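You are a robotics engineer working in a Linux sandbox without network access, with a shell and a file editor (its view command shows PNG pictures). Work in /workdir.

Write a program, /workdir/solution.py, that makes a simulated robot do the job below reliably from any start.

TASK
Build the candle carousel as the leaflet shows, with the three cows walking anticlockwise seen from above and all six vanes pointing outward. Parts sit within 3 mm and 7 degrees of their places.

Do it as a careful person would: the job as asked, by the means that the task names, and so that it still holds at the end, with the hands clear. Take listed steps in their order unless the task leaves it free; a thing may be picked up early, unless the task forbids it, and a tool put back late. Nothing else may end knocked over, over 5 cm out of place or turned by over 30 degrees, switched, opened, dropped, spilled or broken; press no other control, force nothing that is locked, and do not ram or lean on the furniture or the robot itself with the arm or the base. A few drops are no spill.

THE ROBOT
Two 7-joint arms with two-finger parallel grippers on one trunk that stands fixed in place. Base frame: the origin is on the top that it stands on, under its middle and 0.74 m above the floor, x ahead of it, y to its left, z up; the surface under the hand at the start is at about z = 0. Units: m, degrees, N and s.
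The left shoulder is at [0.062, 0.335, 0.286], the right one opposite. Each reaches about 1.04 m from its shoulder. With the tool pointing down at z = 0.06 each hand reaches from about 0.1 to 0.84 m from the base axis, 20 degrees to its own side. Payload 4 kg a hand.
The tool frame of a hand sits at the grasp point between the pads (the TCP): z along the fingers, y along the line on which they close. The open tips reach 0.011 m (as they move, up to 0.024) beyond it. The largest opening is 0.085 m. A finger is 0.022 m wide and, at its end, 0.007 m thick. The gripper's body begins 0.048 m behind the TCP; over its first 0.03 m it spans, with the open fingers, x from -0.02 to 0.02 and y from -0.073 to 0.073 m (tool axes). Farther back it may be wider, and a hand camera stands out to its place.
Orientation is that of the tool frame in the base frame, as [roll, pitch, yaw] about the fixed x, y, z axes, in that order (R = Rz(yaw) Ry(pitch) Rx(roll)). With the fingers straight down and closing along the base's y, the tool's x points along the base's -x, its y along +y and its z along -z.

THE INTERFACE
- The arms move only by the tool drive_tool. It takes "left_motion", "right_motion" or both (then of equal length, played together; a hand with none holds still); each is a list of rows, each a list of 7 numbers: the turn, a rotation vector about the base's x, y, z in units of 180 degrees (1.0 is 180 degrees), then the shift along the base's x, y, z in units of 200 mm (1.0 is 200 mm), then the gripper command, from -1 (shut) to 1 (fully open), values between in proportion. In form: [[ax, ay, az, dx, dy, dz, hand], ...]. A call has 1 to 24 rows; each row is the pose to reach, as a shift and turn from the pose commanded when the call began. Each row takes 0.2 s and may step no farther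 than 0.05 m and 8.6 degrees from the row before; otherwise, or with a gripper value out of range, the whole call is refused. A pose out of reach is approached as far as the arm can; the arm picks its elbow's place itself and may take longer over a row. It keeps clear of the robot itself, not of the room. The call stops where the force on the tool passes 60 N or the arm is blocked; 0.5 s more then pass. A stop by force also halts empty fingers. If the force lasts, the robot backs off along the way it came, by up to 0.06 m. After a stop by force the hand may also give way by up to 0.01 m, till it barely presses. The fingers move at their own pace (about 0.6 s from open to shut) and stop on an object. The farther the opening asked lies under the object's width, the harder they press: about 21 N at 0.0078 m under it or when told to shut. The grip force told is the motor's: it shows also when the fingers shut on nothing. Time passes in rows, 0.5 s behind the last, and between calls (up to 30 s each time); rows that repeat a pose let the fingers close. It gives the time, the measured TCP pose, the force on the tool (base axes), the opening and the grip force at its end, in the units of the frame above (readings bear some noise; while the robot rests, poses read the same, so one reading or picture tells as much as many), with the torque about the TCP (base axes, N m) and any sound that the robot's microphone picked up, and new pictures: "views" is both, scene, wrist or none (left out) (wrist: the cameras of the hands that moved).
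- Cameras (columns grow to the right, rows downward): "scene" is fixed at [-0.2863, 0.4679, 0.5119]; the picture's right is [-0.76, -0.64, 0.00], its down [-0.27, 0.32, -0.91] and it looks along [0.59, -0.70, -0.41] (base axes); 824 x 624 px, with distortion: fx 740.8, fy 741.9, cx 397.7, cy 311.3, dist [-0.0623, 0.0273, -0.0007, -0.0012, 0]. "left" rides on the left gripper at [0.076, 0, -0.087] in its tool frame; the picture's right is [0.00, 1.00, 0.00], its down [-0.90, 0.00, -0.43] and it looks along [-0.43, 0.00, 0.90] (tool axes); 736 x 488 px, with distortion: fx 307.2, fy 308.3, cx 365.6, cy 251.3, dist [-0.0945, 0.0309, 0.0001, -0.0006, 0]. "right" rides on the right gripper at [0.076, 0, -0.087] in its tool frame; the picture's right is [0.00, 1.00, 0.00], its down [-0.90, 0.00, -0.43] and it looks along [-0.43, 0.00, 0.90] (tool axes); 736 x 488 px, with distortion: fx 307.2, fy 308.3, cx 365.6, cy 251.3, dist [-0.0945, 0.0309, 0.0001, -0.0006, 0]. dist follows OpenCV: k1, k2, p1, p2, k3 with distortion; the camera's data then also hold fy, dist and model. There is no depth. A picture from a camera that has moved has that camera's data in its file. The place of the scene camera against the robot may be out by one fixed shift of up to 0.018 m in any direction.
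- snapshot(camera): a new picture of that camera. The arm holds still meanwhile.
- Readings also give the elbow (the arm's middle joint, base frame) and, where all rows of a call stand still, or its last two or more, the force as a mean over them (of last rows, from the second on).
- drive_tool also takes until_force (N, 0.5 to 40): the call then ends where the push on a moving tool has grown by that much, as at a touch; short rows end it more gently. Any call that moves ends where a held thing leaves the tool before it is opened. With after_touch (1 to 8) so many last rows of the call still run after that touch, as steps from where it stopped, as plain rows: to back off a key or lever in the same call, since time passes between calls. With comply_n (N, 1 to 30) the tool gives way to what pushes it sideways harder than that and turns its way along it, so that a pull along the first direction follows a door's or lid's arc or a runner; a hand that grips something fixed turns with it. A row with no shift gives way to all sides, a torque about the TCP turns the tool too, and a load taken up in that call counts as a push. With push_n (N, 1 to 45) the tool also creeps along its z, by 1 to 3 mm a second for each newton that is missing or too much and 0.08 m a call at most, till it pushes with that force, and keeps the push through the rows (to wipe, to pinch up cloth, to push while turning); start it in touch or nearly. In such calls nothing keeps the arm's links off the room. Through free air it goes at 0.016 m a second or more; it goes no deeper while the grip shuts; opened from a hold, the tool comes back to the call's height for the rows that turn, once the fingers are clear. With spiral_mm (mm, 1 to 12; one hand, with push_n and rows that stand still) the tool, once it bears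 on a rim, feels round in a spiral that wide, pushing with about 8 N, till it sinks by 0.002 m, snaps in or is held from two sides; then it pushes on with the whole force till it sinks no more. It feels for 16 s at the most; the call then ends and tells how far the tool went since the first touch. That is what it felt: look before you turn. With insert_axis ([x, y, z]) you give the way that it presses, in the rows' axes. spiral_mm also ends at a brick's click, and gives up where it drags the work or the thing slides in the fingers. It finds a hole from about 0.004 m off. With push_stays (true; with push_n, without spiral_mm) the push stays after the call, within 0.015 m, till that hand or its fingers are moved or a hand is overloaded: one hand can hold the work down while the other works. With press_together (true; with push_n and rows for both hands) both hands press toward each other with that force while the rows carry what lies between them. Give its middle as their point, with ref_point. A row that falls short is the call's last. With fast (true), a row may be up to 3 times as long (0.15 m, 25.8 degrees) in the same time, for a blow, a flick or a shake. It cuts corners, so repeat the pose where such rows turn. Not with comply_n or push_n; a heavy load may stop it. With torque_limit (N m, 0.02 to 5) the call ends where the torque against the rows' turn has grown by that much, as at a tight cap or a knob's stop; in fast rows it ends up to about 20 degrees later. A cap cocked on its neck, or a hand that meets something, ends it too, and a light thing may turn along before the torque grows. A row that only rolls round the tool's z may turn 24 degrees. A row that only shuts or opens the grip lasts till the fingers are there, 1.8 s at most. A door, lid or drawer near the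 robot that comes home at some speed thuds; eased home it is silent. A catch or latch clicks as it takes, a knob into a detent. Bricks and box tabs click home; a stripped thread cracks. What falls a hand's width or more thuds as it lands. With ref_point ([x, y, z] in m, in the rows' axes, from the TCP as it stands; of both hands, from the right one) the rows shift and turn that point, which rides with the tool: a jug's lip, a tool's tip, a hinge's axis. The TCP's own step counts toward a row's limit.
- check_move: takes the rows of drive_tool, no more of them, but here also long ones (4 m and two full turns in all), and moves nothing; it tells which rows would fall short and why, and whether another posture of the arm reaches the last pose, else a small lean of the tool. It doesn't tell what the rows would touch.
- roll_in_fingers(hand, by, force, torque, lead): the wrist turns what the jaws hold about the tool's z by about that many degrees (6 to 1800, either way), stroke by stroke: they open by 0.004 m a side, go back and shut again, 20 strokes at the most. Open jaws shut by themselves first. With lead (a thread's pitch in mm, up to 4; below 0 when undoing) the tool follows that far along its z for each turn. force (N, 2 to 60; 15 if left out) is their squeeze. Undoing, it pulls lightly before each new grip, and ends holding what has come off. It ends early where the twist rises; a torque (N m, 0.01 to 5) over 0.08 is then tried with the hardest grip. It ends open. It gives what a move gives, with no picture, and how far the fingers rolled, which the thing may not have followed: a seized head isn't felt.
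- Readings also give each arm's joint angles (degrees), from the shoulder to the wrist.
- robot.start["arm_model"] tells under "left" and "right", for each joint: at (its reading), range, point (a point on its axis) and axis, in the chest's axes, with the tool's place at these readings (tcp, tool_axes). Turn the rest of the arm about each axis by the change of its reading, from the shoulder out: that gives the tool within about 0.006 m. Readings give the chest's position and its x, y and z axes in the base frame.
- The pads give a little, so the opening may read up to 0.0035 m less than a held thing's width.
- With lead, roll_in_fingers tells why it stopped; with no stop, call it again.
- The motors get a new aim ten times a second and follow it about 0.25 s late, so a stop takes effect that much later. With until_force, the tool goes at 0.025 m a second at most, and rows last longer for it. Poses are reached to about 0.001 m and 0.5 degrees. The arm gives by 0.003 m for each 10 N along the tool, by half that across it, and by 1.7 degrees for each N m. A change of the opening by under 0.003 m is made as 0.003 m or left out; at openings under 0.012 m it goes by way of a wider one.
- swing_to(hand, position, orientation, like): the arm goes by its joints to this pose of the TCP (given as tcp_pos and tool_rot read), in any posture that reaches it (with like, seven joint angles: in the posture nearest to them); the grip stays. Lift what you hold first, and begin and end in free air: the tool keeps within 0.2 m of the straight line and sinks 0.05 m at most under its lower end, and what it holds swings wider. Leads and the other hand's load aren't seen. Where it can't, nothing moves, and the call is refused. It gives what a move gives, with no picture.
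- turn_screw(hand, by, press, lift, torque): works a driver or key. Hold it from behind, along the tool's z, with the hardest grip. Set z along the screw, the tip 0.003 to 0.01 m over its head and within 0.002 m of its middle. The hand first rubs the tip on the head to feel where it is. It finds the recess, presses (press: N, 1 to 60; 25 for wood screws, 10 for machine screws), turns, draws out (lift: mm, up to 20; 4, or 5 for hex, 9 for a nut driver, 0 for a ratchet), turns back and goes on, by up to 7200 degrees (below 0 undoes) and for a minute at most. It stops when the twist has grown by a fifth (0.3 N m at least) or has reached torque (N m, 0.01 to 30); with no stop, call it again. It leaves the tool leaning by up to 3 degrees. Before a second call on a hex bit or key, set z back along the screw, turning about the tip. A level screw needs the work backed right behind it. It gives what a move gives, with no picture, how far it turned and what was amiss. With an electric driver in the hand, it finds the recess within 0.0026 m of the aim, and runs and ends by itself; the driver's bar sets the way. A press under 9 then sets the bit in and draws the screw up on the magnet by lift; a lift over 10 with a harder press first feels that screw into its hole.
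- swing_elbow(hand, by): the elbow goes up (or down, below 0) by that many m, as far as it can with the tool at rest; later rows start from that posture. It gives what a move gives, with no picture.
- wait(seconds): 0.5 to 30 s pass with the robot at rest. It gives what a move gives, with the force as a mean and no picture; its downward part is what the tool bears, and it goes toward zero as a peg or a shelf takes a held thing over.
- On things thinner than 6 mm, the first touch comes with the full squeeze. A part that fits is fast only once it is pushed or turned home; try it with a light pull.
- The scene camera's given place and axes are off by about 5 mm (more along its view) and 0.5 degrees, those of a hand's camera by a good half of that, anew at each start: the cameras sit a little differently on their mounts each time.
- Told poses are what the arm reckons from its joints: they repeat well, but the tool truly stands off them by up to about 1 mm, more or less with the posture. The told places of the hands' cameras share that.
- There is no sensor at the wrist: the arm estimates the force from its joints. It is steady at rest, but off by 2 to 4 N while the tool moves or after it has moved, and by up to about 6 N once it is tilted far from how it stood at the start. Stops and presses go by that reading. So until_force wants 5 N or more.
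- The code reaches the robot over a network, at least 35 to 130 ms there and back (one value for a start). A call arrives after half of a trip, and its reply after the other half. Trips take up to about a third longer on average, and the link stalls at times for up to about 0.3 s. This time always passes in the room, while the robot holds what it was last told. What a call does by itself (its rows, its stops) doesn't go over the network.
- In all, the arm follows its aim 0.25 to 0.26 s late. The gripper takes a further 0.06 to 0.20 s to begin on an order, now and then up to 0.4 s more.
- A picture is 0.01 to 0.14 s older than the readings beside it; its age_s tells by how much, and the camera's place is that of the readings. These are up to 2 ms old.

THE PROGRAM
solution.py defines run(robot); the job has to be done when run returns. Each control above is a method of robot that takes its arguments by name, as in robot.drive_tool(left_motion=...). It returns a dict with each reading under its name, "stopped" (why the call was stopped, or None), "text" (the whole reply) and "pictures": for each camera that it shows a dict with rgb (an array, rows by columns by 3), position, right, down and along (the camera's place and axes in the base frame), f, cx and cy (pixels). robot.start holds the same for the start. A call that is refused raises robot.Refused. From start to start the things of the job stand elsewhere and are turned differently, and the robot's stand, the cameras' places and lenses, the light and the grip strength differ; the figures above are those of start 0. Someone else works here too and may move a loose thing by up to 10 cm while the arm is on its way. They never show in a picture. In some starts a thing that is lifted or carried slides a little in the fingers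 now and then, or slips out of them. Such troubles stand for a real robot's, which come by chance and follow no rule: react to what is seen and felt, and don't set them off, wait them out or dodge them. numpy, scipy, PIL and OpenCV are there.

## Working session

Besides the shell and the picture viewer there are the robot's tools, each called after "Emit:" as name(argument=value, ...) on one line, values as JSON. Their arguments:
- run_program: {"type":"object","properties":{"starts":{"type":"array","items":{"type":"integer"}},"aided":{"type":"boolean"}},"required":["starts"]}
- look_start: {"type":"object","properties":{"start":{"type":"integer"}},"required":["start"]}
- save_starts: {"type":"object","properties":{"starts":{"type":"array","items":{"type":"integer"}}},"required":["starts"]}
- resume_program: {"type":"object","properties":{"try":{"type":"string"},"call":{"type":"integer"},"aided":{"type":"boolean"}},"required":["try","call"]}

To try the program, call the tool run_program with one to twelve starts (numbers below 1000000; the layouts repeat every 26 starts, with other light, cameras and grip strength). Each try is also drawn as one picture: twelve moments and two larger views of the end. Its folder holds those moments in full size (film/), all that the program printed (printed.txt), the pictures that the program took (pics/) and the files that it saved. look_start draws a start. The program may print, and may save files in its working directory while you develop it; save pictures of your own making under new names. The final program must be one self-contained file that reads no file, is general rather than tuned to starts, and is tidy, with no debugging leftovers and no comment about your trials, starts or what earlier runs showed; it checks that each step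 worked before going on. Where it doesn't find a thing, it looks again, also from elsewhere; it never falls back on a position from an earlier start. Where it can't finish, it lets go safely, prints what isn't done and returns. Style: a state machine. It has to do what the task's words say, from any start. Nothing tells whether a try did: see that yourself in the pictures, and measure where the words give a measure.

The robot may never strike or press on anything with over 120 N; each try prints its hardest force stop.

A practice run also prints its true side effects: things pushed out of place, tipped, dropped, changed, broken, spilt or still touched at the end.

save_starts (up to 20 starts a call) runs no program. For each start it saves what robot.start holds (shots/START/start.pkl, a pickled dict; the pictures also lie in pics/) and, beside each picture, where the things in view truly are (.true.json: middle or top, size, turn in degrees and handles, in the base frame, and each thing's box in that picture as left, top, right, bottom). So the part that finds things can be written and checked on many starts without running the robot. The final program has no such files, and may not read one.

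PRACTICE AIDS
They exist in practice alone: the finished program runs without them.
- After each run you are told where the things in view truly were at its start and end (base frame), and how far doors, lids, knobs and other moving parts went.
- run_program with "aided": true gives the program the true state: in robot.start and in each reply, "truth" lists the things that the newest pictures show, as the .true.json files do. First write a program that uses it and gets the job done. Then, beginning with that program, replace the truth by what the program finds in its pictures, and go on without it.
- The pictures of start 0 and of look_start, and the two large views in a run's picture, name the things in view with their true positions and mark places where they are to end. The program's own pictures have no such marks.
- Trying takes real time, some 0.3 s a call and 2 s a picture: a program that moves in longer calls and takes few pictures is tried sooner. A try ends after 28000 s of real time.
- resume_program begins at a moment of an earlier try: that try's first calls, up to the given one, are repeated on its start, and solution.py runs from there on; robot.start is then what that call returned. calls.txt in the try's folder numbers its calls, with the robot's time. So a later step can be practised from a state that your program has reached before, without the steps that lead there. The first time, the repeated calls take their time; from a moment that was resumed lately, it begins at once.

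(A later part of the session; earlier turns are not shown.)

```bash
cd /workdir && wc -l src/*.py && cat src/m_build.py
```

```text
   115 src/a_geometry.py
   135 src/b_solids.py
   144 src/c_shapes.py
    99 src/d_parts.py
   202 src/e_vision.py
   200 src/f_colour.py
   192 src/f_find.py
    91 src/g_kinematics.py
   243 src/h_arm.py
   194 src/i_scene.py
   145 src/j_grasps.py
   132 src/k_hand.py
   309 src/l_plan.py
   346 src/m_build.py
  2547 total


# ------------------------------------------------------------------ the job, as a state machine

MOST_TROUBLES, MOST_PICKS = 40, 70
UNSEEN = block((0, -1, 0), (0.6, 1, 0.18))
UNSEEN_LEAFLETS = block((0, -1, 0), (0.1, 1, 0.33)).at(shift(0.45 * X) @ turn(Y, 35))
# Where the cameras stand to see the whole work top: x, y, the heading they look toward, and their lean from straight down.
OUTLOOKS = {"left": [(0.31, 0.2, 15, 15), (0.3, 0, 10, 15), (0.33, 0.04, 90, 20), (0.2, 0.06, 90, 20), (0.29, 0.18, 180, 24), (0.3, 0.03, 180, 25)],
            "right": [(0.3, -0.31, 15, 15), (0.28, -0.12, -15, 15), (0.33, -0.2, -90, 25), (0.21, -0.18, -90, 20), (0.28, -0.08, 180, 24),
                      (0.3, -0.28, 180, 24)]}
ENTERED = 3.5 * MM
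PECKS = [0 * X] * 2 + [radius * MM * level(degrees + 60 * radius) for radius in (0.7, 1.3) for degrees in (0, 180, 90, 270)]


class Builder:
    """Each state does one step, checks it and returns the next state."""

    def __init__(self, robot):
        self.link, self.scene = Link(robot), Scene()
        self.hands = left, right = [Hand(self.link, side, self.scene) for side in ("left", "right")]
        left.other, right.other = right, left
        self.planner, self.random = Planner(self.scene, self.hands), np.random.default_rng(0)
        self.plan, self.to_build, self.surveyed = None, True, False
        self.troubles = self.picks = self.passes = self.setbacks = 0

    @property
    def holder(self):
        return next((hand for hand in self.hands if hand.part), None)

    def run(self, state):
        while state:
            try:
                state = state()
            except Trouble as trouble:
                print(f"Setback: {trouble}.")
                self.troubles += 1
                state = self.recover if self.troubles < MOST_TROUBLES else self.give_up

    # ---- states

    def survey(self):
        """Look over the whole work top, from other places after every setback."""
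        scene = self.scene
        if scene.things:
            self.park_both()
        views = self.look_around(OUTLOOKS)
        if not scene.things:
            scene.find_room(views)
        back, middle = scene.of(LEAFLET)[0].place[:2, 3]
        views += self.look_around({"right": [(back - 0.05, scene.wall + 0.12, 180, 5), (back - 0.12, scene.wall + 0.14, 90, 0)],
                                   "left": [(back - 0.05, 0.2, 180, 5), (back - 0.04, middle, 180, 5)]})
        scene.take_stock(views)
        self.surveyed = True
        if scene.missing() and self.troubles < 2:
            raise Trouble(f"a {scene.missing()[0].name} was not found")
        return self.choose

    def choose(self):
        if not self.scene.open_seats():
            return self.finish if self.surveyed else self.survey
        if self.picks >= MOST_PICKS:
            return self.give_up
        self.plan = self.planner.next_move()
        if not self.plan:
            raise Trouble(f"no {self.scene.open_seats()[0].kind.name} can be reached")
        self.picks, self.passes, self.setbacks, self.surveyed = self.picks + 1, 0, 0, False
        return self.drag if isinstance(self.plan, Drag) else self.pick

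    def drag(self):
        """Draw a part out of a tight place."""
        _, hand, part, tool, posture, way = self.plan
        tips = inverse(part.place) @ tool
        if self.approach(hand, posture, 0, part, tips):
            hand.reach(part.place @ tips @ shift(-STAND_OFF * Z))
            hand.reach(shift(4 * MM * Z) @ part.place @ tips)
            hand.lower(9 * MM, 1.1 * MM)
            hand.slide(shift(way) @ hand.aim, 0.004, until_force=8)
            part.place = shift(way * norm((hand.tool - tool)[:2, 3]) / norm(way)) @ part.place
            hand.back_off()
            self.sight(hand, part, 20, 6 * MM)
        return self.choose

    def pick(self):
        _, hand, part, grasp, posture, self.to_build = self.plan
        if not self.approach(hand, posture, grasp.openings[0], part, grasp.tools[0]):
            return self.choose
        if not np.isfinite(grasp.strain(part.place, self.scene.solids(part).grown(-MM), 80)[0]):
            return self.choose
        tool = part.place @ grasp.tools[0]
        self.planner.tried.append(tool)
        hand.reach(tool @ shift(-STAND_OFF * Z))
        hand.reach(tool)
        hand.shut(grasp)
        hand.hold(part, grasp)
        hand.leave(Z, 0.03)
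        return self.examine

    def examine(self):
        """See how the part sits in the fingers, and choose what to do with it."""
        hand = self.holder
        self.measure(hand.part, [hand])
        if self.to_build and self.setbacks < 3:
            self.plan = self.planner.fitting(hand, hand.part, hand.grasp, True)
            if self.plan:
                return self.carry
            self.plan = self.planner.passing(hand) if self.passes < 4 else None
            if self.plan:
                return self.pass_on
        return self.lay_down

    def pass_on(self):
        """Give the part to the other hand, which takes it in a better way."""
        giver, (_, grasp, giving, taking) = self.holder, self.plan
        taker, part = giver.other, giver.part
        self.passes += 1
        if giver.route(giving, giver.surroundings()) is None:
            taker.park()
        giver.go(giving)
        taker.bring(taking, grasp.openings[0])
        self.measure(part, [giver, taker])
        taker.reach(part.place @ grasp.tools[0] @ shift(-0.03 * Z))
        self.measure(part, [taker, giver])
        taker.reach(part.place @ grasp.tools[0])
        taker.shut(grasp)
        taker.hold(part, grasp)
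        giver.let_go()
        giver.back_off()
        return self.examine

    def carry(self):
        """Bring the part over its seat, and the other hand's camera beside it."""
        hand, (_, seat, same, grasp, posture) = self.holder, self.plan
        hand.grasp = grasp
        hand.make_room()
        hand.go(posture)
        hand.other.set_fingers(0.02)
        hand.other.go(self.planner.lookout(hand, seat))
        self.measure(hand.part, [hand, hand.other], seat)
        if not np.isfinite(hand.grasp.strain(self.scene.goal(seat) @ same, self.scene.solids(hand.part).grown(-MM))[0]):
            raise Trouble(f"the {hand.part.kind.name} has shifted in the fingers")
        hand.reach(shift(2 * HOVER * Z) @ self.scene.mouths(seat)[0] @ same @ hand.grasp.tools[0])
        return self.insert

    def insert(self):
        hand, seat = self.holder, self.plan.seat
        for gate in range(len(self.scene.mouths(seat))):
            if not any(self.enter(gate, aside) for aside in PECKS):
                raise Trouble(f"the {hand.part.kind.name} does not go in")
        return self.square_up if seat.kind in (COW, VANE) else self.release

    def square_up(self):
        """Turn the platter or the hub back to how the leaflet shows it, by the part that has just gone in."""
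        hand, rotor = self.holder, self.scene.parent(self.plan.seat)
        while abs(self.scene.spun(rotor)) > 2:
            before, back = rotor.place, about(rotor.place[:3, 3], turn(Z, -np.clip(self.scene.spun(rotor), -5, 5)))
            standing_still = self.scene.others(hand.part, rotor, *self.scene.riders(rotor))
            beside = join([hand.other.solids().grown(4 * MM)] + [thing.solids() for thing in standing_still])
            if (clearance(hand_solids(hand.grasp.openings[0]), back @ hand.aim, beside)[0] < MM
                    or hand.follow(hand.joints, [back @ hand.aim], hand.surroundings()) is None):
                break
            hand.reach(back @ hand.aim, MM)
            rotor.place = back @ before
            self.scene.carry_along(rotor, before)
        return self.release

    def release(self):
        hand, seat = self.holder, self.plan.seat
        part = hand.part
        hand.let_go()
        hand.back_off()
        self.measure(part, [hand, hand.other], seat)
        if not self.scene.sits(part, seat):
            raise Trouble(f"the {part.kind.name} does not sit in its place")
        self.scene.built[seat] = part
        return self.choose

    def lay_down(self):
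        hand = self.holder
        part, self.plan = hand.part, self.planner.resting(hand)
        if not self.plan:
            raise Trouble(f"there is no room for the {part.kind.name}")
        hand.make_room()
        hand.go(self.plan.posture)
        with contextlib.suppress(Trouble):
            self.measure(part, [hand])
        if not hand.slide(shift(6 * MM * Z) @ self.plan.place @ hand.grasp.tools[0], 0.005, until_force=6):
            hand.lower(12 * MM, 1.1 * MM)
        hand.let_go()
        hand.back_off()
        if self.setbacks:
            return self.survey
        self.sight(hand, part, 10, 3 * MM)
        return self.choose

    def recover(self):
        """Get both hands clear, then go on with the part that is still held or look at everything afresh."""
        self.setbacks += 1
        for hand in sorted(self.hands, key=lambda hand: hand is self.holder):
            hand.aim = hand.tool
            if hand.part:
                hand.grip_again()
            if hand.part and self.setbacks > 5:
                hand.put_down()
            if not hand.part and hand.opening == 0:
                hand.set_fingers(hand.width + 0.01)
            if clearance(hand.hand(), hand.tool, hand.surroundings())[0] < 0.012:
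                hand.leave(Z if hand.part or self.setbacks % 2 == 0 else -hand.tool[:3, 2], 0.03)
        if self.holder:
            return self.examine if self.setbacks < 4 else self.lay_down
        return self.survey

    def finish(self):
        self.park_both()
        print("The carousel is built.")

    def give_up(self):
        for hand in self.hands:
            with contextlib.suppress(Trouble):
                hand.aim = hand.tool
                if hand.part:
                    hand.put_down()
                hand.set_fingers(hand.width + 0.01)
                hand.back_off()
                hand.park()
        missing = collections.Counter(seat.kind.name for seat in itertools.chain(*STEPS) if seat not in self.scene.built)
        print("Not built in:", ", ".join(f"{count} x {name}" for name, count in missing.items()) or "nothing, but the last check failed")

    # ---- what the states share

    def park_both(self):
        self.hands[1].make_room()
        self.hands[1].park()

    def look_around(self, outlooks):
        views, unseen = [], UNSEEN if self.scene.things else UNSEEN + UNSEEN_LEAFLETS
        for side, spots in outlooks.items():
            hand = next(hand for hand in self.hands if hand.side == side)
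            hand.other.park(unseen)
            spots = spots + self.random.uniform(-1, 1, (len(spots), 4)) * [0.03, 0.03, 20, 4] * min(self.troubles, 1)
            tools = [shift((x, y, 0.35)) @ frame(-Z, -level(toward)) @ turn(Y, -lean) @ turn(Z, 90) @ inverse(CAMERA) for x, y, toward, lean in spots]
            world = hand.surroundings() + unseen
            tools = [tool for tool in tools if clearance(hand_solids(OPEN), tool, world)[0] > 0.005]
            while tools:
                options = [(costs[0] + 0.3 * np.abs(q[0] - hand.joints).max(), k, q[0])
                           for k, (q, costs) in enumerate(hand.postures(tool, world) for tool in tools) if len(q)]
                found = cheapest(options, len(options), lambda option: hand.route(option[2], world))
                if not found:
                    break
                del tools[found[1]]
                hand.bring(found[2], OPEN, unseen)
                views.append(hand.look())
        return views

    def approach(self, hand, posture, opening, part, tool):
        """Bring a hand over a part and tell whether that lies as the plan had it."""
        hand.make_room()
        hand.bring(posture, opening)
        before = part.place
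        self.sight(hand, part, 3, 1.5 * MM)
        distance, angle = difference(before @ tool, part.place @ tool)
        return distance < 5 * MM and angle < 10

    def sight(self, hand, part, degrees, metres):
        """Find a part that lies near its believed place, and make sure that it is not the other way round or on another face."""
        views, others, best = [hand.look()], self.scene.others(part), None

        def better(place, margin):
            found = Thing(part.kind, place)
            track([found], [Belief(place, degrees, metres, shift(found.middle))], views, others)
            return found if merit(found) > merit(best) + margin else best

        for twin in (np.eye(4), *part.kind.twins):
            best = better((best or part).place @ twin, 0.15)
        if part.kind in (COW, VANE) and best.support < 0.7:
            rolled = recognise(part.kind, anyhow(part.kind, part.middle, 0.01), views, others, 6000)
            best = better(rolled.place, 0.1) if rolled else best
        if best.support < 0.5 or best.cover < -0.1:
            self.scene.things.remove(part)
            raise Trouble(f"the {part.kind.name} is not where it was expected")
        part.place = best.place

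    def measure(self, part, hands, seat=None, afresh=True):
        """Fit a part, and what it is to go onto, to the pictures of these hands. Unless it is done afresh,
        nothing has touched them since the last time."""
        holder, views = self.holder, [hand.look() for hand in hands]
        carriers = [self.scene.parent(seat), *(self.scene.of(PLATTER) if seat.kind is CROSSBAR else [])] if seat else []
        things, options = [part, *carriers], []
        play = {COW: (1, 1, 5), VANE: (1, 1, 5), HUB: (0.3, 0.3, 0.2)}.get(part.kind, (1, 1, 0.2))
        for doubt in (1, 4) if afresh else (0.25, 1, 4):
            trial = [Thing(thing.kind, thing.place) for thing in things]
            beliefs = [holder.belief(doubt * (1 + afresh * self.setbacks)) if holder else Belief(part.place, 4, 1.5 * MM)]
            beliefs += [Belief(thing.place, (0.2, 0.2, 1) if thing.kind is BASE else play, min(doubt, 1) * MM) for thing in carriers]
            if doubt < 1:
                fit(trial, beliefs, views, self.scene.others(*things), ROUGH[1:], views[1:])
            else:
                track(trial, beliefs, views, self.scene.others(*things), views[1:])
            options.append((min(thing.support for thing in trial) - 0.02 * doubt, trial))
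            if options[-1][0] > 0.58 or not holder:
                break
        support, trial = max(options, key=lambda option: option[0])
        if support < 0.47:
            raise Trouble(f"the {part.kind.name} cannot be made out")
        for thing, found in zip(things, trial):
            before, thing.place, thing.support, thing.cover = thing.place, found.place, found.support, found.cover
            self.scene.carry_along(thing, before, *carriers)
        if holder:
            holder.hold(part, holder.grasp)

    def line_up(self, gate, aside):
        """Steer the held part to just over a mouth. Each move scatters a little, so the aim is the mean of what the looks ask for."""
        hand, (_, seat, same, _, _), looks = self.holder, self.plan, 0
        for attempt in range(6):
            self.measure(hand.part, [hand, hand.other], seat, not attempt)
            wanted, place = shift(HOVER * Z + aside) @ self.scene.mouths(seat)[gate], hand.part.place @ inverse(same)
            miss = apply(wanted, seat.corners) - apply(place, seat.corners)
            off = norm(miss[:, :2]).max()
            if attempt and off < (0.3 + 0.05 * attempt) * MM and abs(miss[0, 2]) < 2 * MM and difference(wanted, place)[1] < 1.2 or attempt == 5:
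                return
            looks = looks + 1 if off < MM and abs(miss[0, 2]) < 2 * MM else 1
            hand.hop(between(hand.aim, wanted @ inverse(place) @ hand.aim, 1 / looks))

    def enter(self, gate, aside):
        """One attempt to lower the held part into a mouth; if it stops on the rim, it is lifted again."""
        hand, (_, seat, same, _, _) = self.holder, self.plan
        self.line_up(gate, aside)
        mouths, start = self.scene.mouths(seat), hand.aim

        def depth():
            return mouths[gate][2, 3] - (hand.part.place @ inverse(same))[2, 3]

        hand.lower(ENTERED + MM - depth(), 1.1 * MM)
        if depth() < ENTERED:
            hand.slide(start, 3 * MM)
            return False
        if gate == len(mouths) - 1:
            hand.lower(seat.depth + 4 * MM - depth(), 1.8 * MM)
            if depth() < seat.depth - 2 * MM:
                hand.lower(seat.depth + 3 * MM - depth(), 3.2 * MM)
            hand.slide(shift(MM * Z) @ hand.aim)
        return True


def run(robot):
    builder = Builder(robot)
    builder.run(builder.survey)
```

```bash
cd /workdir && cat src/i_scene.py && cat src/c_shapes.py
```

```text
# ------------------------------------------------------------------ the leaflet's steps, and what is known of the work top

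class Seat:
    """Where a part belongs on the part that carries it, how far it slides in to get there, and the
    outermost point of it that has to meet a hole or a peg."""

    def __init__(self, kind, parent, offset, depth, corner):
        self.kind, self.parent, self.offset, self.depth = kind, parent, offset, depth * MM
        self.corners = MM * np.array(corner) * [[1, 1, 1], [-1, -1, 1]]


PLATTER_HEIGHT, HUB_HEIGHT, PLATTER_TURN = 23.6, 130, 30
STEPS = ([Seat(PLATTER, BASE, upright(PLATTER_HEIGHT * MM * Z, PLATTER_TURN), 12, (0, 0, -16))],
         [Seat(COW, PLATTER, turn(Z, a) @ upright(MM * np.array([SLOT_RADIUS, 0, PLATTER_TOP]), 90), 9, (7, 0, -9)) for a in (0, 120, 240)],
         [Seat(PILLAR, BASE, shift(MM * np.array([r, 0, BASE_TOP])), 11, (0, 0, -11)) for r in (SOCKET_RADIUS, -SOCKET_RADIUS)],
         [Seat(CANDLE, BASE, shift(MM * np.array([0, r, BASE_TOP])), 12, (0, 0, -12)) for r in (SOCKET_RADIUS, -SOCKET_RADIUS)],
         [Seat(CROSSBAR, BASE, shift((BASE_TOP + PILLAR_SHOULDER) * MM * Z), 11, (SOCKET_RADIUS, 0, 0))],
         [Seat(HUB, PLATTER, upright(HUB_HEIGHT * MM * Z, -PLATTER_TURN), 12, (0, 0, 0))],
         [Seat(VANE, HUB, turn(Z, a) @ shift(MM * np.array([VANE_RADIUS, 0, HUB_TOP])), 8.6, (3, 3, -8.6)) for a in range(0, 360, 60)])
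PARTS = {step[0].kind: len(step) for step in STEPS}
SEARCH_ORDER = (BASE, RACK, CANDLE_TRAY, PILLAR_TRAY, PLATTER, PILLAR, HUB, CANDLE, CROSSBAR, FRAME, STAND, COW, VANE)
SITE = disc(0.081, (BASE_TOP + 1) * MM, 0.2)


def same_places(kind):
    """The turns of a part after which it sits in its seat just as well."""
    count = {PLATTER: 6}.get(kind, kind.symmetry or 12)
    middle = {PILLAR: PILLAR_SHOULDER / 2, CROSSBAR: 6}.get(kind)
    flips = [np.eye(4)] + ([about(middle * MM * Z, turn(X, 180))] if middle else [])
    return [turn(Z, 360 * k / count) @ flip for flip in flips for k in range(count)]


class Scene:
    def __init__(self):
        self.things, self.built, self.wall = [], {}, -0.44

    def of(self, kind):
        return [thing for thing in self.things if thing.kind is kind]

    def others(self, *without):
        return [thing for thing in self.things if thing not in without]

    def loose(self):
        return [thing for thing in self.things if thing.kind in PARTS and thing not in self.built.values()]

    def open_seats(self):
        """The empty seats of the first step that is not done."""
        return next(filter(None, ([seat for seat in step if seat not in self.built] for step in STEPS)), [])

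    def parent(self, seat):
        return self.of(seat.parent)[0]

    def goal(self, seat):
        return self.parent(seat).place @ seat.offset

    def mouths(self, seat):
        """The places on its way in at which a part meets a hole or a peg. The crossbar first meets the spindle."""
        goal = self.goal(seat)
        spindle = [pose(goal[:3, :3], apply(self.of(PLATTER)[0].place, SPINDLE_TOP * MM * Z))] if seat.kind is CROSSBAR else []
        return spindle + [goal @ shift(seat.depth * Z)]

    def sits(self, part, seat):
        """Whether a part is home in a seat, within the play that it has there. Those that can spin may be turned anyhow."""
        goal, spins = self.goal(seat), part.kind in (PLATTER, HUB, PILLAR, CANDLE)
        misses = [inverse(goal) @ part.place @ inverse(same) for same in same_places(seat.kind)]
        return part.kind is seat.kind and any(
            abs(miss[2, 3]) < 2.5 * MM and norm(miss[:3, 3]) < 4 * MM
            and (angle_between(Z, miss[:3, 2]) < 6 if spins else difference(np.eye(4), miss)[1] < 11) for miss in misses)

    def spun(self, rotor):
        """By how many degrees the platter or the hub stands turned from how the leaflet shows it."""
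        on_base = inverse(self.of(BASE)[0].place) @ rotor.place
        return wrapped(heading(on_base[:, 0]) - PLATTER_TURN * (rotor.kind is PLATTER), 60)

    def riders(self, thing, kinds=PARTS):
        """The parts of these kinds that are built on a thing."""
        return [part for seat, part in self.built.items() if seat.parent is thing.kind and seat.kind in kinds]

    def carousel(self, last_kind=VANE):
        """The room that the carousel will take once the parts of this kind are built in."""
        places, solids = {BASE: self.of(BASE)[0].place}, []
        for seat in itertools.chain(*STEPS):
            if last_kind not in places or seat.kind is last_kind:
                places[seat.kind] = places[seat.parent] @ seat.offset
                solids.append(seat.kind.solids.at(places[seat.kind]))
        return join(solids)

    def carry_along(self, thing, old_place, *without):
        """A thing has been found moved: so has all that is built on it."""
        for rider in self.riders(thing):
            if rider not in without:
                before, rider.place = rider.place, thing.place @ inverse(old_place) @ rider.place
                self.carry_along(rider, before)

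    def on_site(self):
        """The loose parts that lie where the carousel is to stand."""
        site = SITE.at(self.of(BASE)[0].place)
        return [part for part in self.loose() if clearance(part.kind.solids, part.place, site)[0] < 0]

    def lying_on(self, part):
        lifted = [shift(height * Z) @ part.place for height in np.arange(0.006, 0.04, 0.004)]
        return [other for other in self.loose() if other is not part and other.middle[2] > part.place[2, 3] - 0.03
                and clearance(part.kind.solids, lifted, other.solids()).min() < -1.5 * MM]

    def room(self):
        """What stands round the work top: the robot's trunk, the walls, and the bounds of what has been seen."""
        back = min([thing.place[0, 3] for thing in self.of(LEAFLET)] + [0.51]) + 0.165
        return join([TRUNK, block((-1, self.wall - 0.2, 0), (1, self.wall, 2)), block((back, -1, 0), (1, 1, 2)),
                     block((-1, 0.66, 0), (1, 1, 2)), block((-1, -1, 0), (-0.32, 1, 2)), block((-1, -1, 1.05), (1, 1, 2))])

    def solids(self, *without):
        return join([TABLE, self.room()] + [thing.solids() for thing in self.others(*without)])

    def find_room(self, views):
        """Learn how the cameras see and sit, and where the fixed things stand."""
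        for lens in {view.lens for view in views}:
            lens.table_tone = table_tone([view for view in views if view.lens is lens])
        for stages in (CALIBRATION, CALIBRATION[1:]):
            marks = []
            for kind in (BASE, RACK, CANDLE_TRAY):
                marks.append(find_flat(kind, views, marks))
            calibrate(marks, views, marks, stages)
        self.wall, self.things = find_wall(views), find_leaflets(views)
        self.things.append(find_flat(PANE_RACK, views, self.things + marks[:2]))

    def missing(self):
        return [kind for kind, count in PARTS.items() if len(self.of(kind)) < count]

    def still_there(self, thing, views):
        """Whether the pictures show a thing about where it was; its place is brought up to date.
        A part that is built in may be hidden by the others, so it takes plain signs to give it up."""
        others = self.others(thing)
        if thing.kind not in PARTS:
            found = Thing(thing.kind, thing.place)
            there = fit([found], [standing(thing.place, 2, 2 * MM)], views, others, ROUGH) > 0.4
        else:
            found = recognise(thing.kind, Belief(thing.place, 2, MM, shift(thing.middle)), nearest_views(views, thing.middle, 8), others, 0)
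            if thing in self.built.values():
                return not found or found.support > 0.5 or found.cover > -0.5
            there = found and found.support > 0.5 and (merit(found) > -0.15 or found.support > 0.6 and found.cover > -0.3)
        if there:
            before, thing.place, thing.support = thing.place, found.place, found.support
            self.carry_along(thing, before)
        return there

    def follow_carousel(self, views):
        """Find the base again if it has been moved, and see how far the platter and the hub have spun."""
        base = self.of(BASE)[0]
        if not self.still_there(base, views):
            before, found = base.place, find_flat(BASE, views, [thing for thing in self.others(base) if thing.kind not in PARTS])
            base.place = min(found.place, found.place @ turn(Z, 180), key=lambda place: difference(before, place)[1])
            self.carry_along(base, before)
        for rotor in self.riders(base, [PLATTER]) + [part for part in self.built.values() if part.kind is HUB]:
            spinning, before = [rotor, *self.riders(rotor, (COW, VANE))], rotor.place
            find_turn(spinning, views, self.others(*spinning))
            self.carry_along(rotor, before, *spinning)

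    def take_stock(self, views):
        """Keep what is still in its place, look for the rest, and note which parts are built in."""
        if self.built:
            self.follow_carousel(views)
        for thing in [thing for kind in SEARCH_ORDER for thing in self.of(kind)]:
            if not self.still_there(thing, views):
                self.things.remove(thing)
        self.built = {seat: part for seat, part in self.built.items() if part in self.things}
        kept = len(self.things)
        for kind in SEARCH_ORDER:
            while len(self.of(kind)) < PARTS.get(kind, 1):
                thing = self.find(kind, views)
                if not thing:
                    break
                self.things.append(thing)
        for k, thing in list(enumerate(self.things))[kept:]:
            if thing.kind in (COW, VANE) and merit(thing) < 0.3:
                again = recognise(thing.kind, anyhow(thing.kind, thing.middle, 0.008), nearest_views(views, thing.middle, 6), self.others(thing), 6000)
                self.things[k] = max(thing, again, key=merit)
        if not self.built:
            calibrate([thing for thing in self.things if thing.support > 0.6 and thing.kind is not PANE_RACK], views, self.things, FINE[:1])
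        for seat in itertools.chain(*STEPS):
            if seat not in self.built and (seat.parent is BASE or any(built.kind is seat.parent for built in self.built)):
                self.built.update((seat, part) for part in self.loose() if self.sits(part, seat))

    def find(self, kind, views):
        if kind not in PARTS:
            return find_flat(kind, views, self.things)
        lying = find_flat(kind, views, self.things) if kind is CROSSBAR else None
        options = [lying if convincing(lying) else max(lying, find_loose(kind, views, self.things), key=merit)]
        for seat in self.open_seats():
            seated = Thing(seat.kind, self.goal(seat))
            if seat.kind is kind and not any(self.sits(part, seat) for part in self.of(kind)) and self.still_there(seated, views):
                options.append(seated)
        return max(options, key=lambda thing: thing.support if thing else -1)


# ------------------------------------------------------------------ shapes as the cameras see them

TOP, LIGHT, DARK, BROWN, RED, HIDE, GREEN, WHITE = range(8)


def polygon(apothem, sides, centre=(0, 0), phase=0.0):
    """The corners of a regular polygon with a flat toward the phase angle."""
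    a = np.radians(phase) + (np.arange(sides) + 0.5) * 2 * np.pi / sides
    return np.array(centre) + np.stack([np.cos(a), np.sin(a)], 1) * apothem / math.cos(math.pi / sides)


def circle(radius, sides=24, centre=(0, 0)):
    return polygon(radius * (1 - (math.pi / sides) ** 2 / 6), sides, centre)


def oblong(half_x, half_y, corner=0.0):
    signs = np.array([(1, 1), (-1, 1), (-1, -1), (1, -1)])
    if not corner:
        return signs * [half_x, half_y]
    a = np.radians(90 * np.arange(4)[:, None] + np.linspace(0, 90, 5))
    return (signs[:, None] * [half_x - corner, half_y - corner] + corner * np.stack([np.cos(a), np.sin(a)], 2)).reshape(-1, 2)


def flat(outline, z):
    """An outline in millimetres as points in metres at a height."""
    return MM * np.column_stack([outline, np.full(len(outline), z)])


def prism(outline, low, high):
    return np.vstack([flat(outline, low), flat(outline, high)])


def cuboid(x0, x1, y0, y1, z0, z1):
    return MM * np.array(list(itertools.product((x0, x1), (y0, y1), (z0, z1))), float)


def lathe(*profile):
    return np.vstack([flat(circle(radius), z) for radius, z in profile])


def sideways(profile, half):
    """A profile drawn in the x-z plane, given a thickness along y."""
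    return prism(np.array(profile, float), -half, half)[:, [0, 2, 1]]


class Hulls:
    """Convex bodies given by their face planes, to find what they hide."""

    def __init__(self, planes, counts):
        self.planes, self.counts = planes, np.asarray(counts, int)
        self.starts = np.cumsum(self.counts) - self.counts

    @classmethod
    def around(cls, solids):
        normals = np.concatenate([solids.poses[:, :3, :3], -solids.poses[:, :3, :3]], 2).transpose(0, 2, 1)
        reach = np.tile(solids.halves + solids.radii[:, None], 2) + np.einsum("nkj,nj->nk", normals, solids.poses[:, :3, 3])
        return cls(np.concatenate([normals, -reach[..., None]], 2).reshape(-1, 4), [6] * len(solids))

    def hold(self, points):
        return (np.maximum.reduceat(self.planes[:, :3] @ points.T + self.planes[:, 3:], self.starts) < 0).any(0)

    def hide(self, points, eyes, margin):
        """Which points have a body, grown by the margin, between them and the eye."""
        if not len(self.counts) or not len(points):
            return np.zeros(len(points), bool)
        normals, offsets = self.planes[:, :3].astype("f4"), (self.planes[:, 3:] - margin).astype("f4")
        here = normals @ points.T.astype("f4") + offsets
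        drop = here - (normals @ np.atleast_2d(eyes).T.astype("f4") + offsets)
        crossing = here / np.where(np.abs(drop) < 1e-9, np.float32(1e-9), drop)
        enter = np.maximum.reduceat(np.where(drop > -1e-9, crossing, 0), self.starts)
        leave = np.minimum.reduceat(np.where(drop > -1e-9, 1, crossing), self.starts)
        return (np.maximum(enter, 0) < np.minimum(leave, 1)).any(0)


class Shape:
    """A thing made of convex coloured pieces, with the outlines of holes and spots on its faces."""

    def __init__(self, pieces, marks=()):
        self.colours, self.pieces = (list(column) for column in zip(*pieces))
        self.points = np.vstack(self.pieces + list(marks))
        self.middle = (self.points.min(0) + self.points.max(0)) / 2
        self.radius = norm(self.points - self.middle).max()
        edges, sides, planes, triangles, first = [], [], [], [], 0
        for colour, points in pieces:
            hull = ConvexHull(points)
            normals = hull.equations[:, :3]
            for face, corners in enumerate(hull.simplices):
                triangles.append((points[corners], normals[face], colour))
                for k, other in enumerate(hull.neighbors[face]):
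                    if other > face and normals[face] @ normals[other] < 1 - 1e-7:
                        edges.append(first + np.delete(corners, k))
                        sides.append(normals[[face, other]])
            planes.append(hull.equations[np.unique(hull.equations.round(6) + 0.0, axis=0, return_index=True)[1]])
            first += len(points)
        self.sharp = [a @ b < 0.75 for a, b in sides] + [True] * sum(map(len, marks))
        for points in marks:
            normal = unit(np.cross(points[1] - points[0], points[2] - points[1]))
            edges += [(first + k, first + (k + 1) % len(points)) for k in range(len(points))]
            sides += [(normal, normal)] * len(points)
            first += len(points)
        self.hulls = Hulls(np.vstack(planes), [len(p) for p in planes])
        edges, sides, step = np.array(edges), np.array(sides), 0.2 * MM
        middles = self.points[edges].mean(1)
        seam = np.zeros(len(edges), bool)
        for a, b in (sides.transpose(1, 0, 2), sides.transpose(1, 0, 2)[::-1]):
            onward = middles + 2 * step * unit(b - a * (a * b).sum(1, keepdims=True))
            seam |= self.hulls.hold(onward - step * a) & ~self.hulls.hold(onward + step * a) & ((a * b).sum(1) < 0.5)
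        self.edges, self.sides, self.sharp = edges[~seam], sides[~seam], np.array(self.sharp)[~seam]
        self.triangles = [np.array(column) for column in zip(*triangles)]

    def outline(self, eye, spacing):
        """Points on the edges that face the eye, as (edge, share of the way along it)."""
        ends = self.points[self.edges]
        sight = unit(eye - ends.mean(1))
        facing = np.einsum("nkj,nj->nk", self.sides, sight)
        shown = np.flatnonzero((facing.max(1) > 0) & ((facing.min(1) <= 0) | self.sharp & (facing.min(1) > 0.12)))
        run = np.cumsum(norm(np.cross(ends[shown, 1] - ends[shown, 0], sight[shown])))
        steps = np.arange(spacing / 2, run[-1], spacing)
        k = np.searchsorted(run, steps)
        return shown[k], 1 - (run[k] - steps) / np.diff(run, prepend=0)[k]

    def patches(self):
        """The outer surface in evenly spread patches: middles, normals, areas, colours and sides they show to."""
        corners, normals, colours = self.triangles
        areas = norm(np.cross(corners[:, 1] - corners[:, 0], corners[:, 2] - corners[:, 0])) / 2
        random, count = np.random.default_rng(0), 8000
        face = np.searchsorted(np.cumsum(areas), (np.arange(count) + 0.5) * areas.sum() / count)
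        points = np.einsum("nk,nkj->nj", random.dirichlet((1, 1, 1), count), corners[face])
        outer = ~self.hulls.hold(points + 0.1 * MM * normals[face])
        points, normals, colours = points[outer], normals[face][outer], colours[face][outer]
        traits = np.column_stack([points / self.radius, 0.25 * normals, colours])
        middles = traits[np.linspace(0, len(traits) - 1, 150).astype(int)]
        for _ in range(8):
            member = np.unique(cKDTree(middles).query(traits)[1], return_inverse=True)[1]
            sizes = np.bincount(member)
            middles = np.stack([np.bincount(member, trait) for trait in traits.T], 1) / sizes[:, None]
        nearest = cKDTree(traits).query(middles)[1]
        points, normals = points[nearest], normals[nearest]
        eyes = unit(np.array(list(itertools.product(range(-3, 4), repeat=3))) + 1e-3)
        shown = [~self.hulls.hide(points + 0.2 * MM * normals, eye, 0) | (normals @ eye < 0) for eye in eyes]
        return points, normals, sizes * areas.sum() / count, colours[nearest], np.array(shown, "f4")
```

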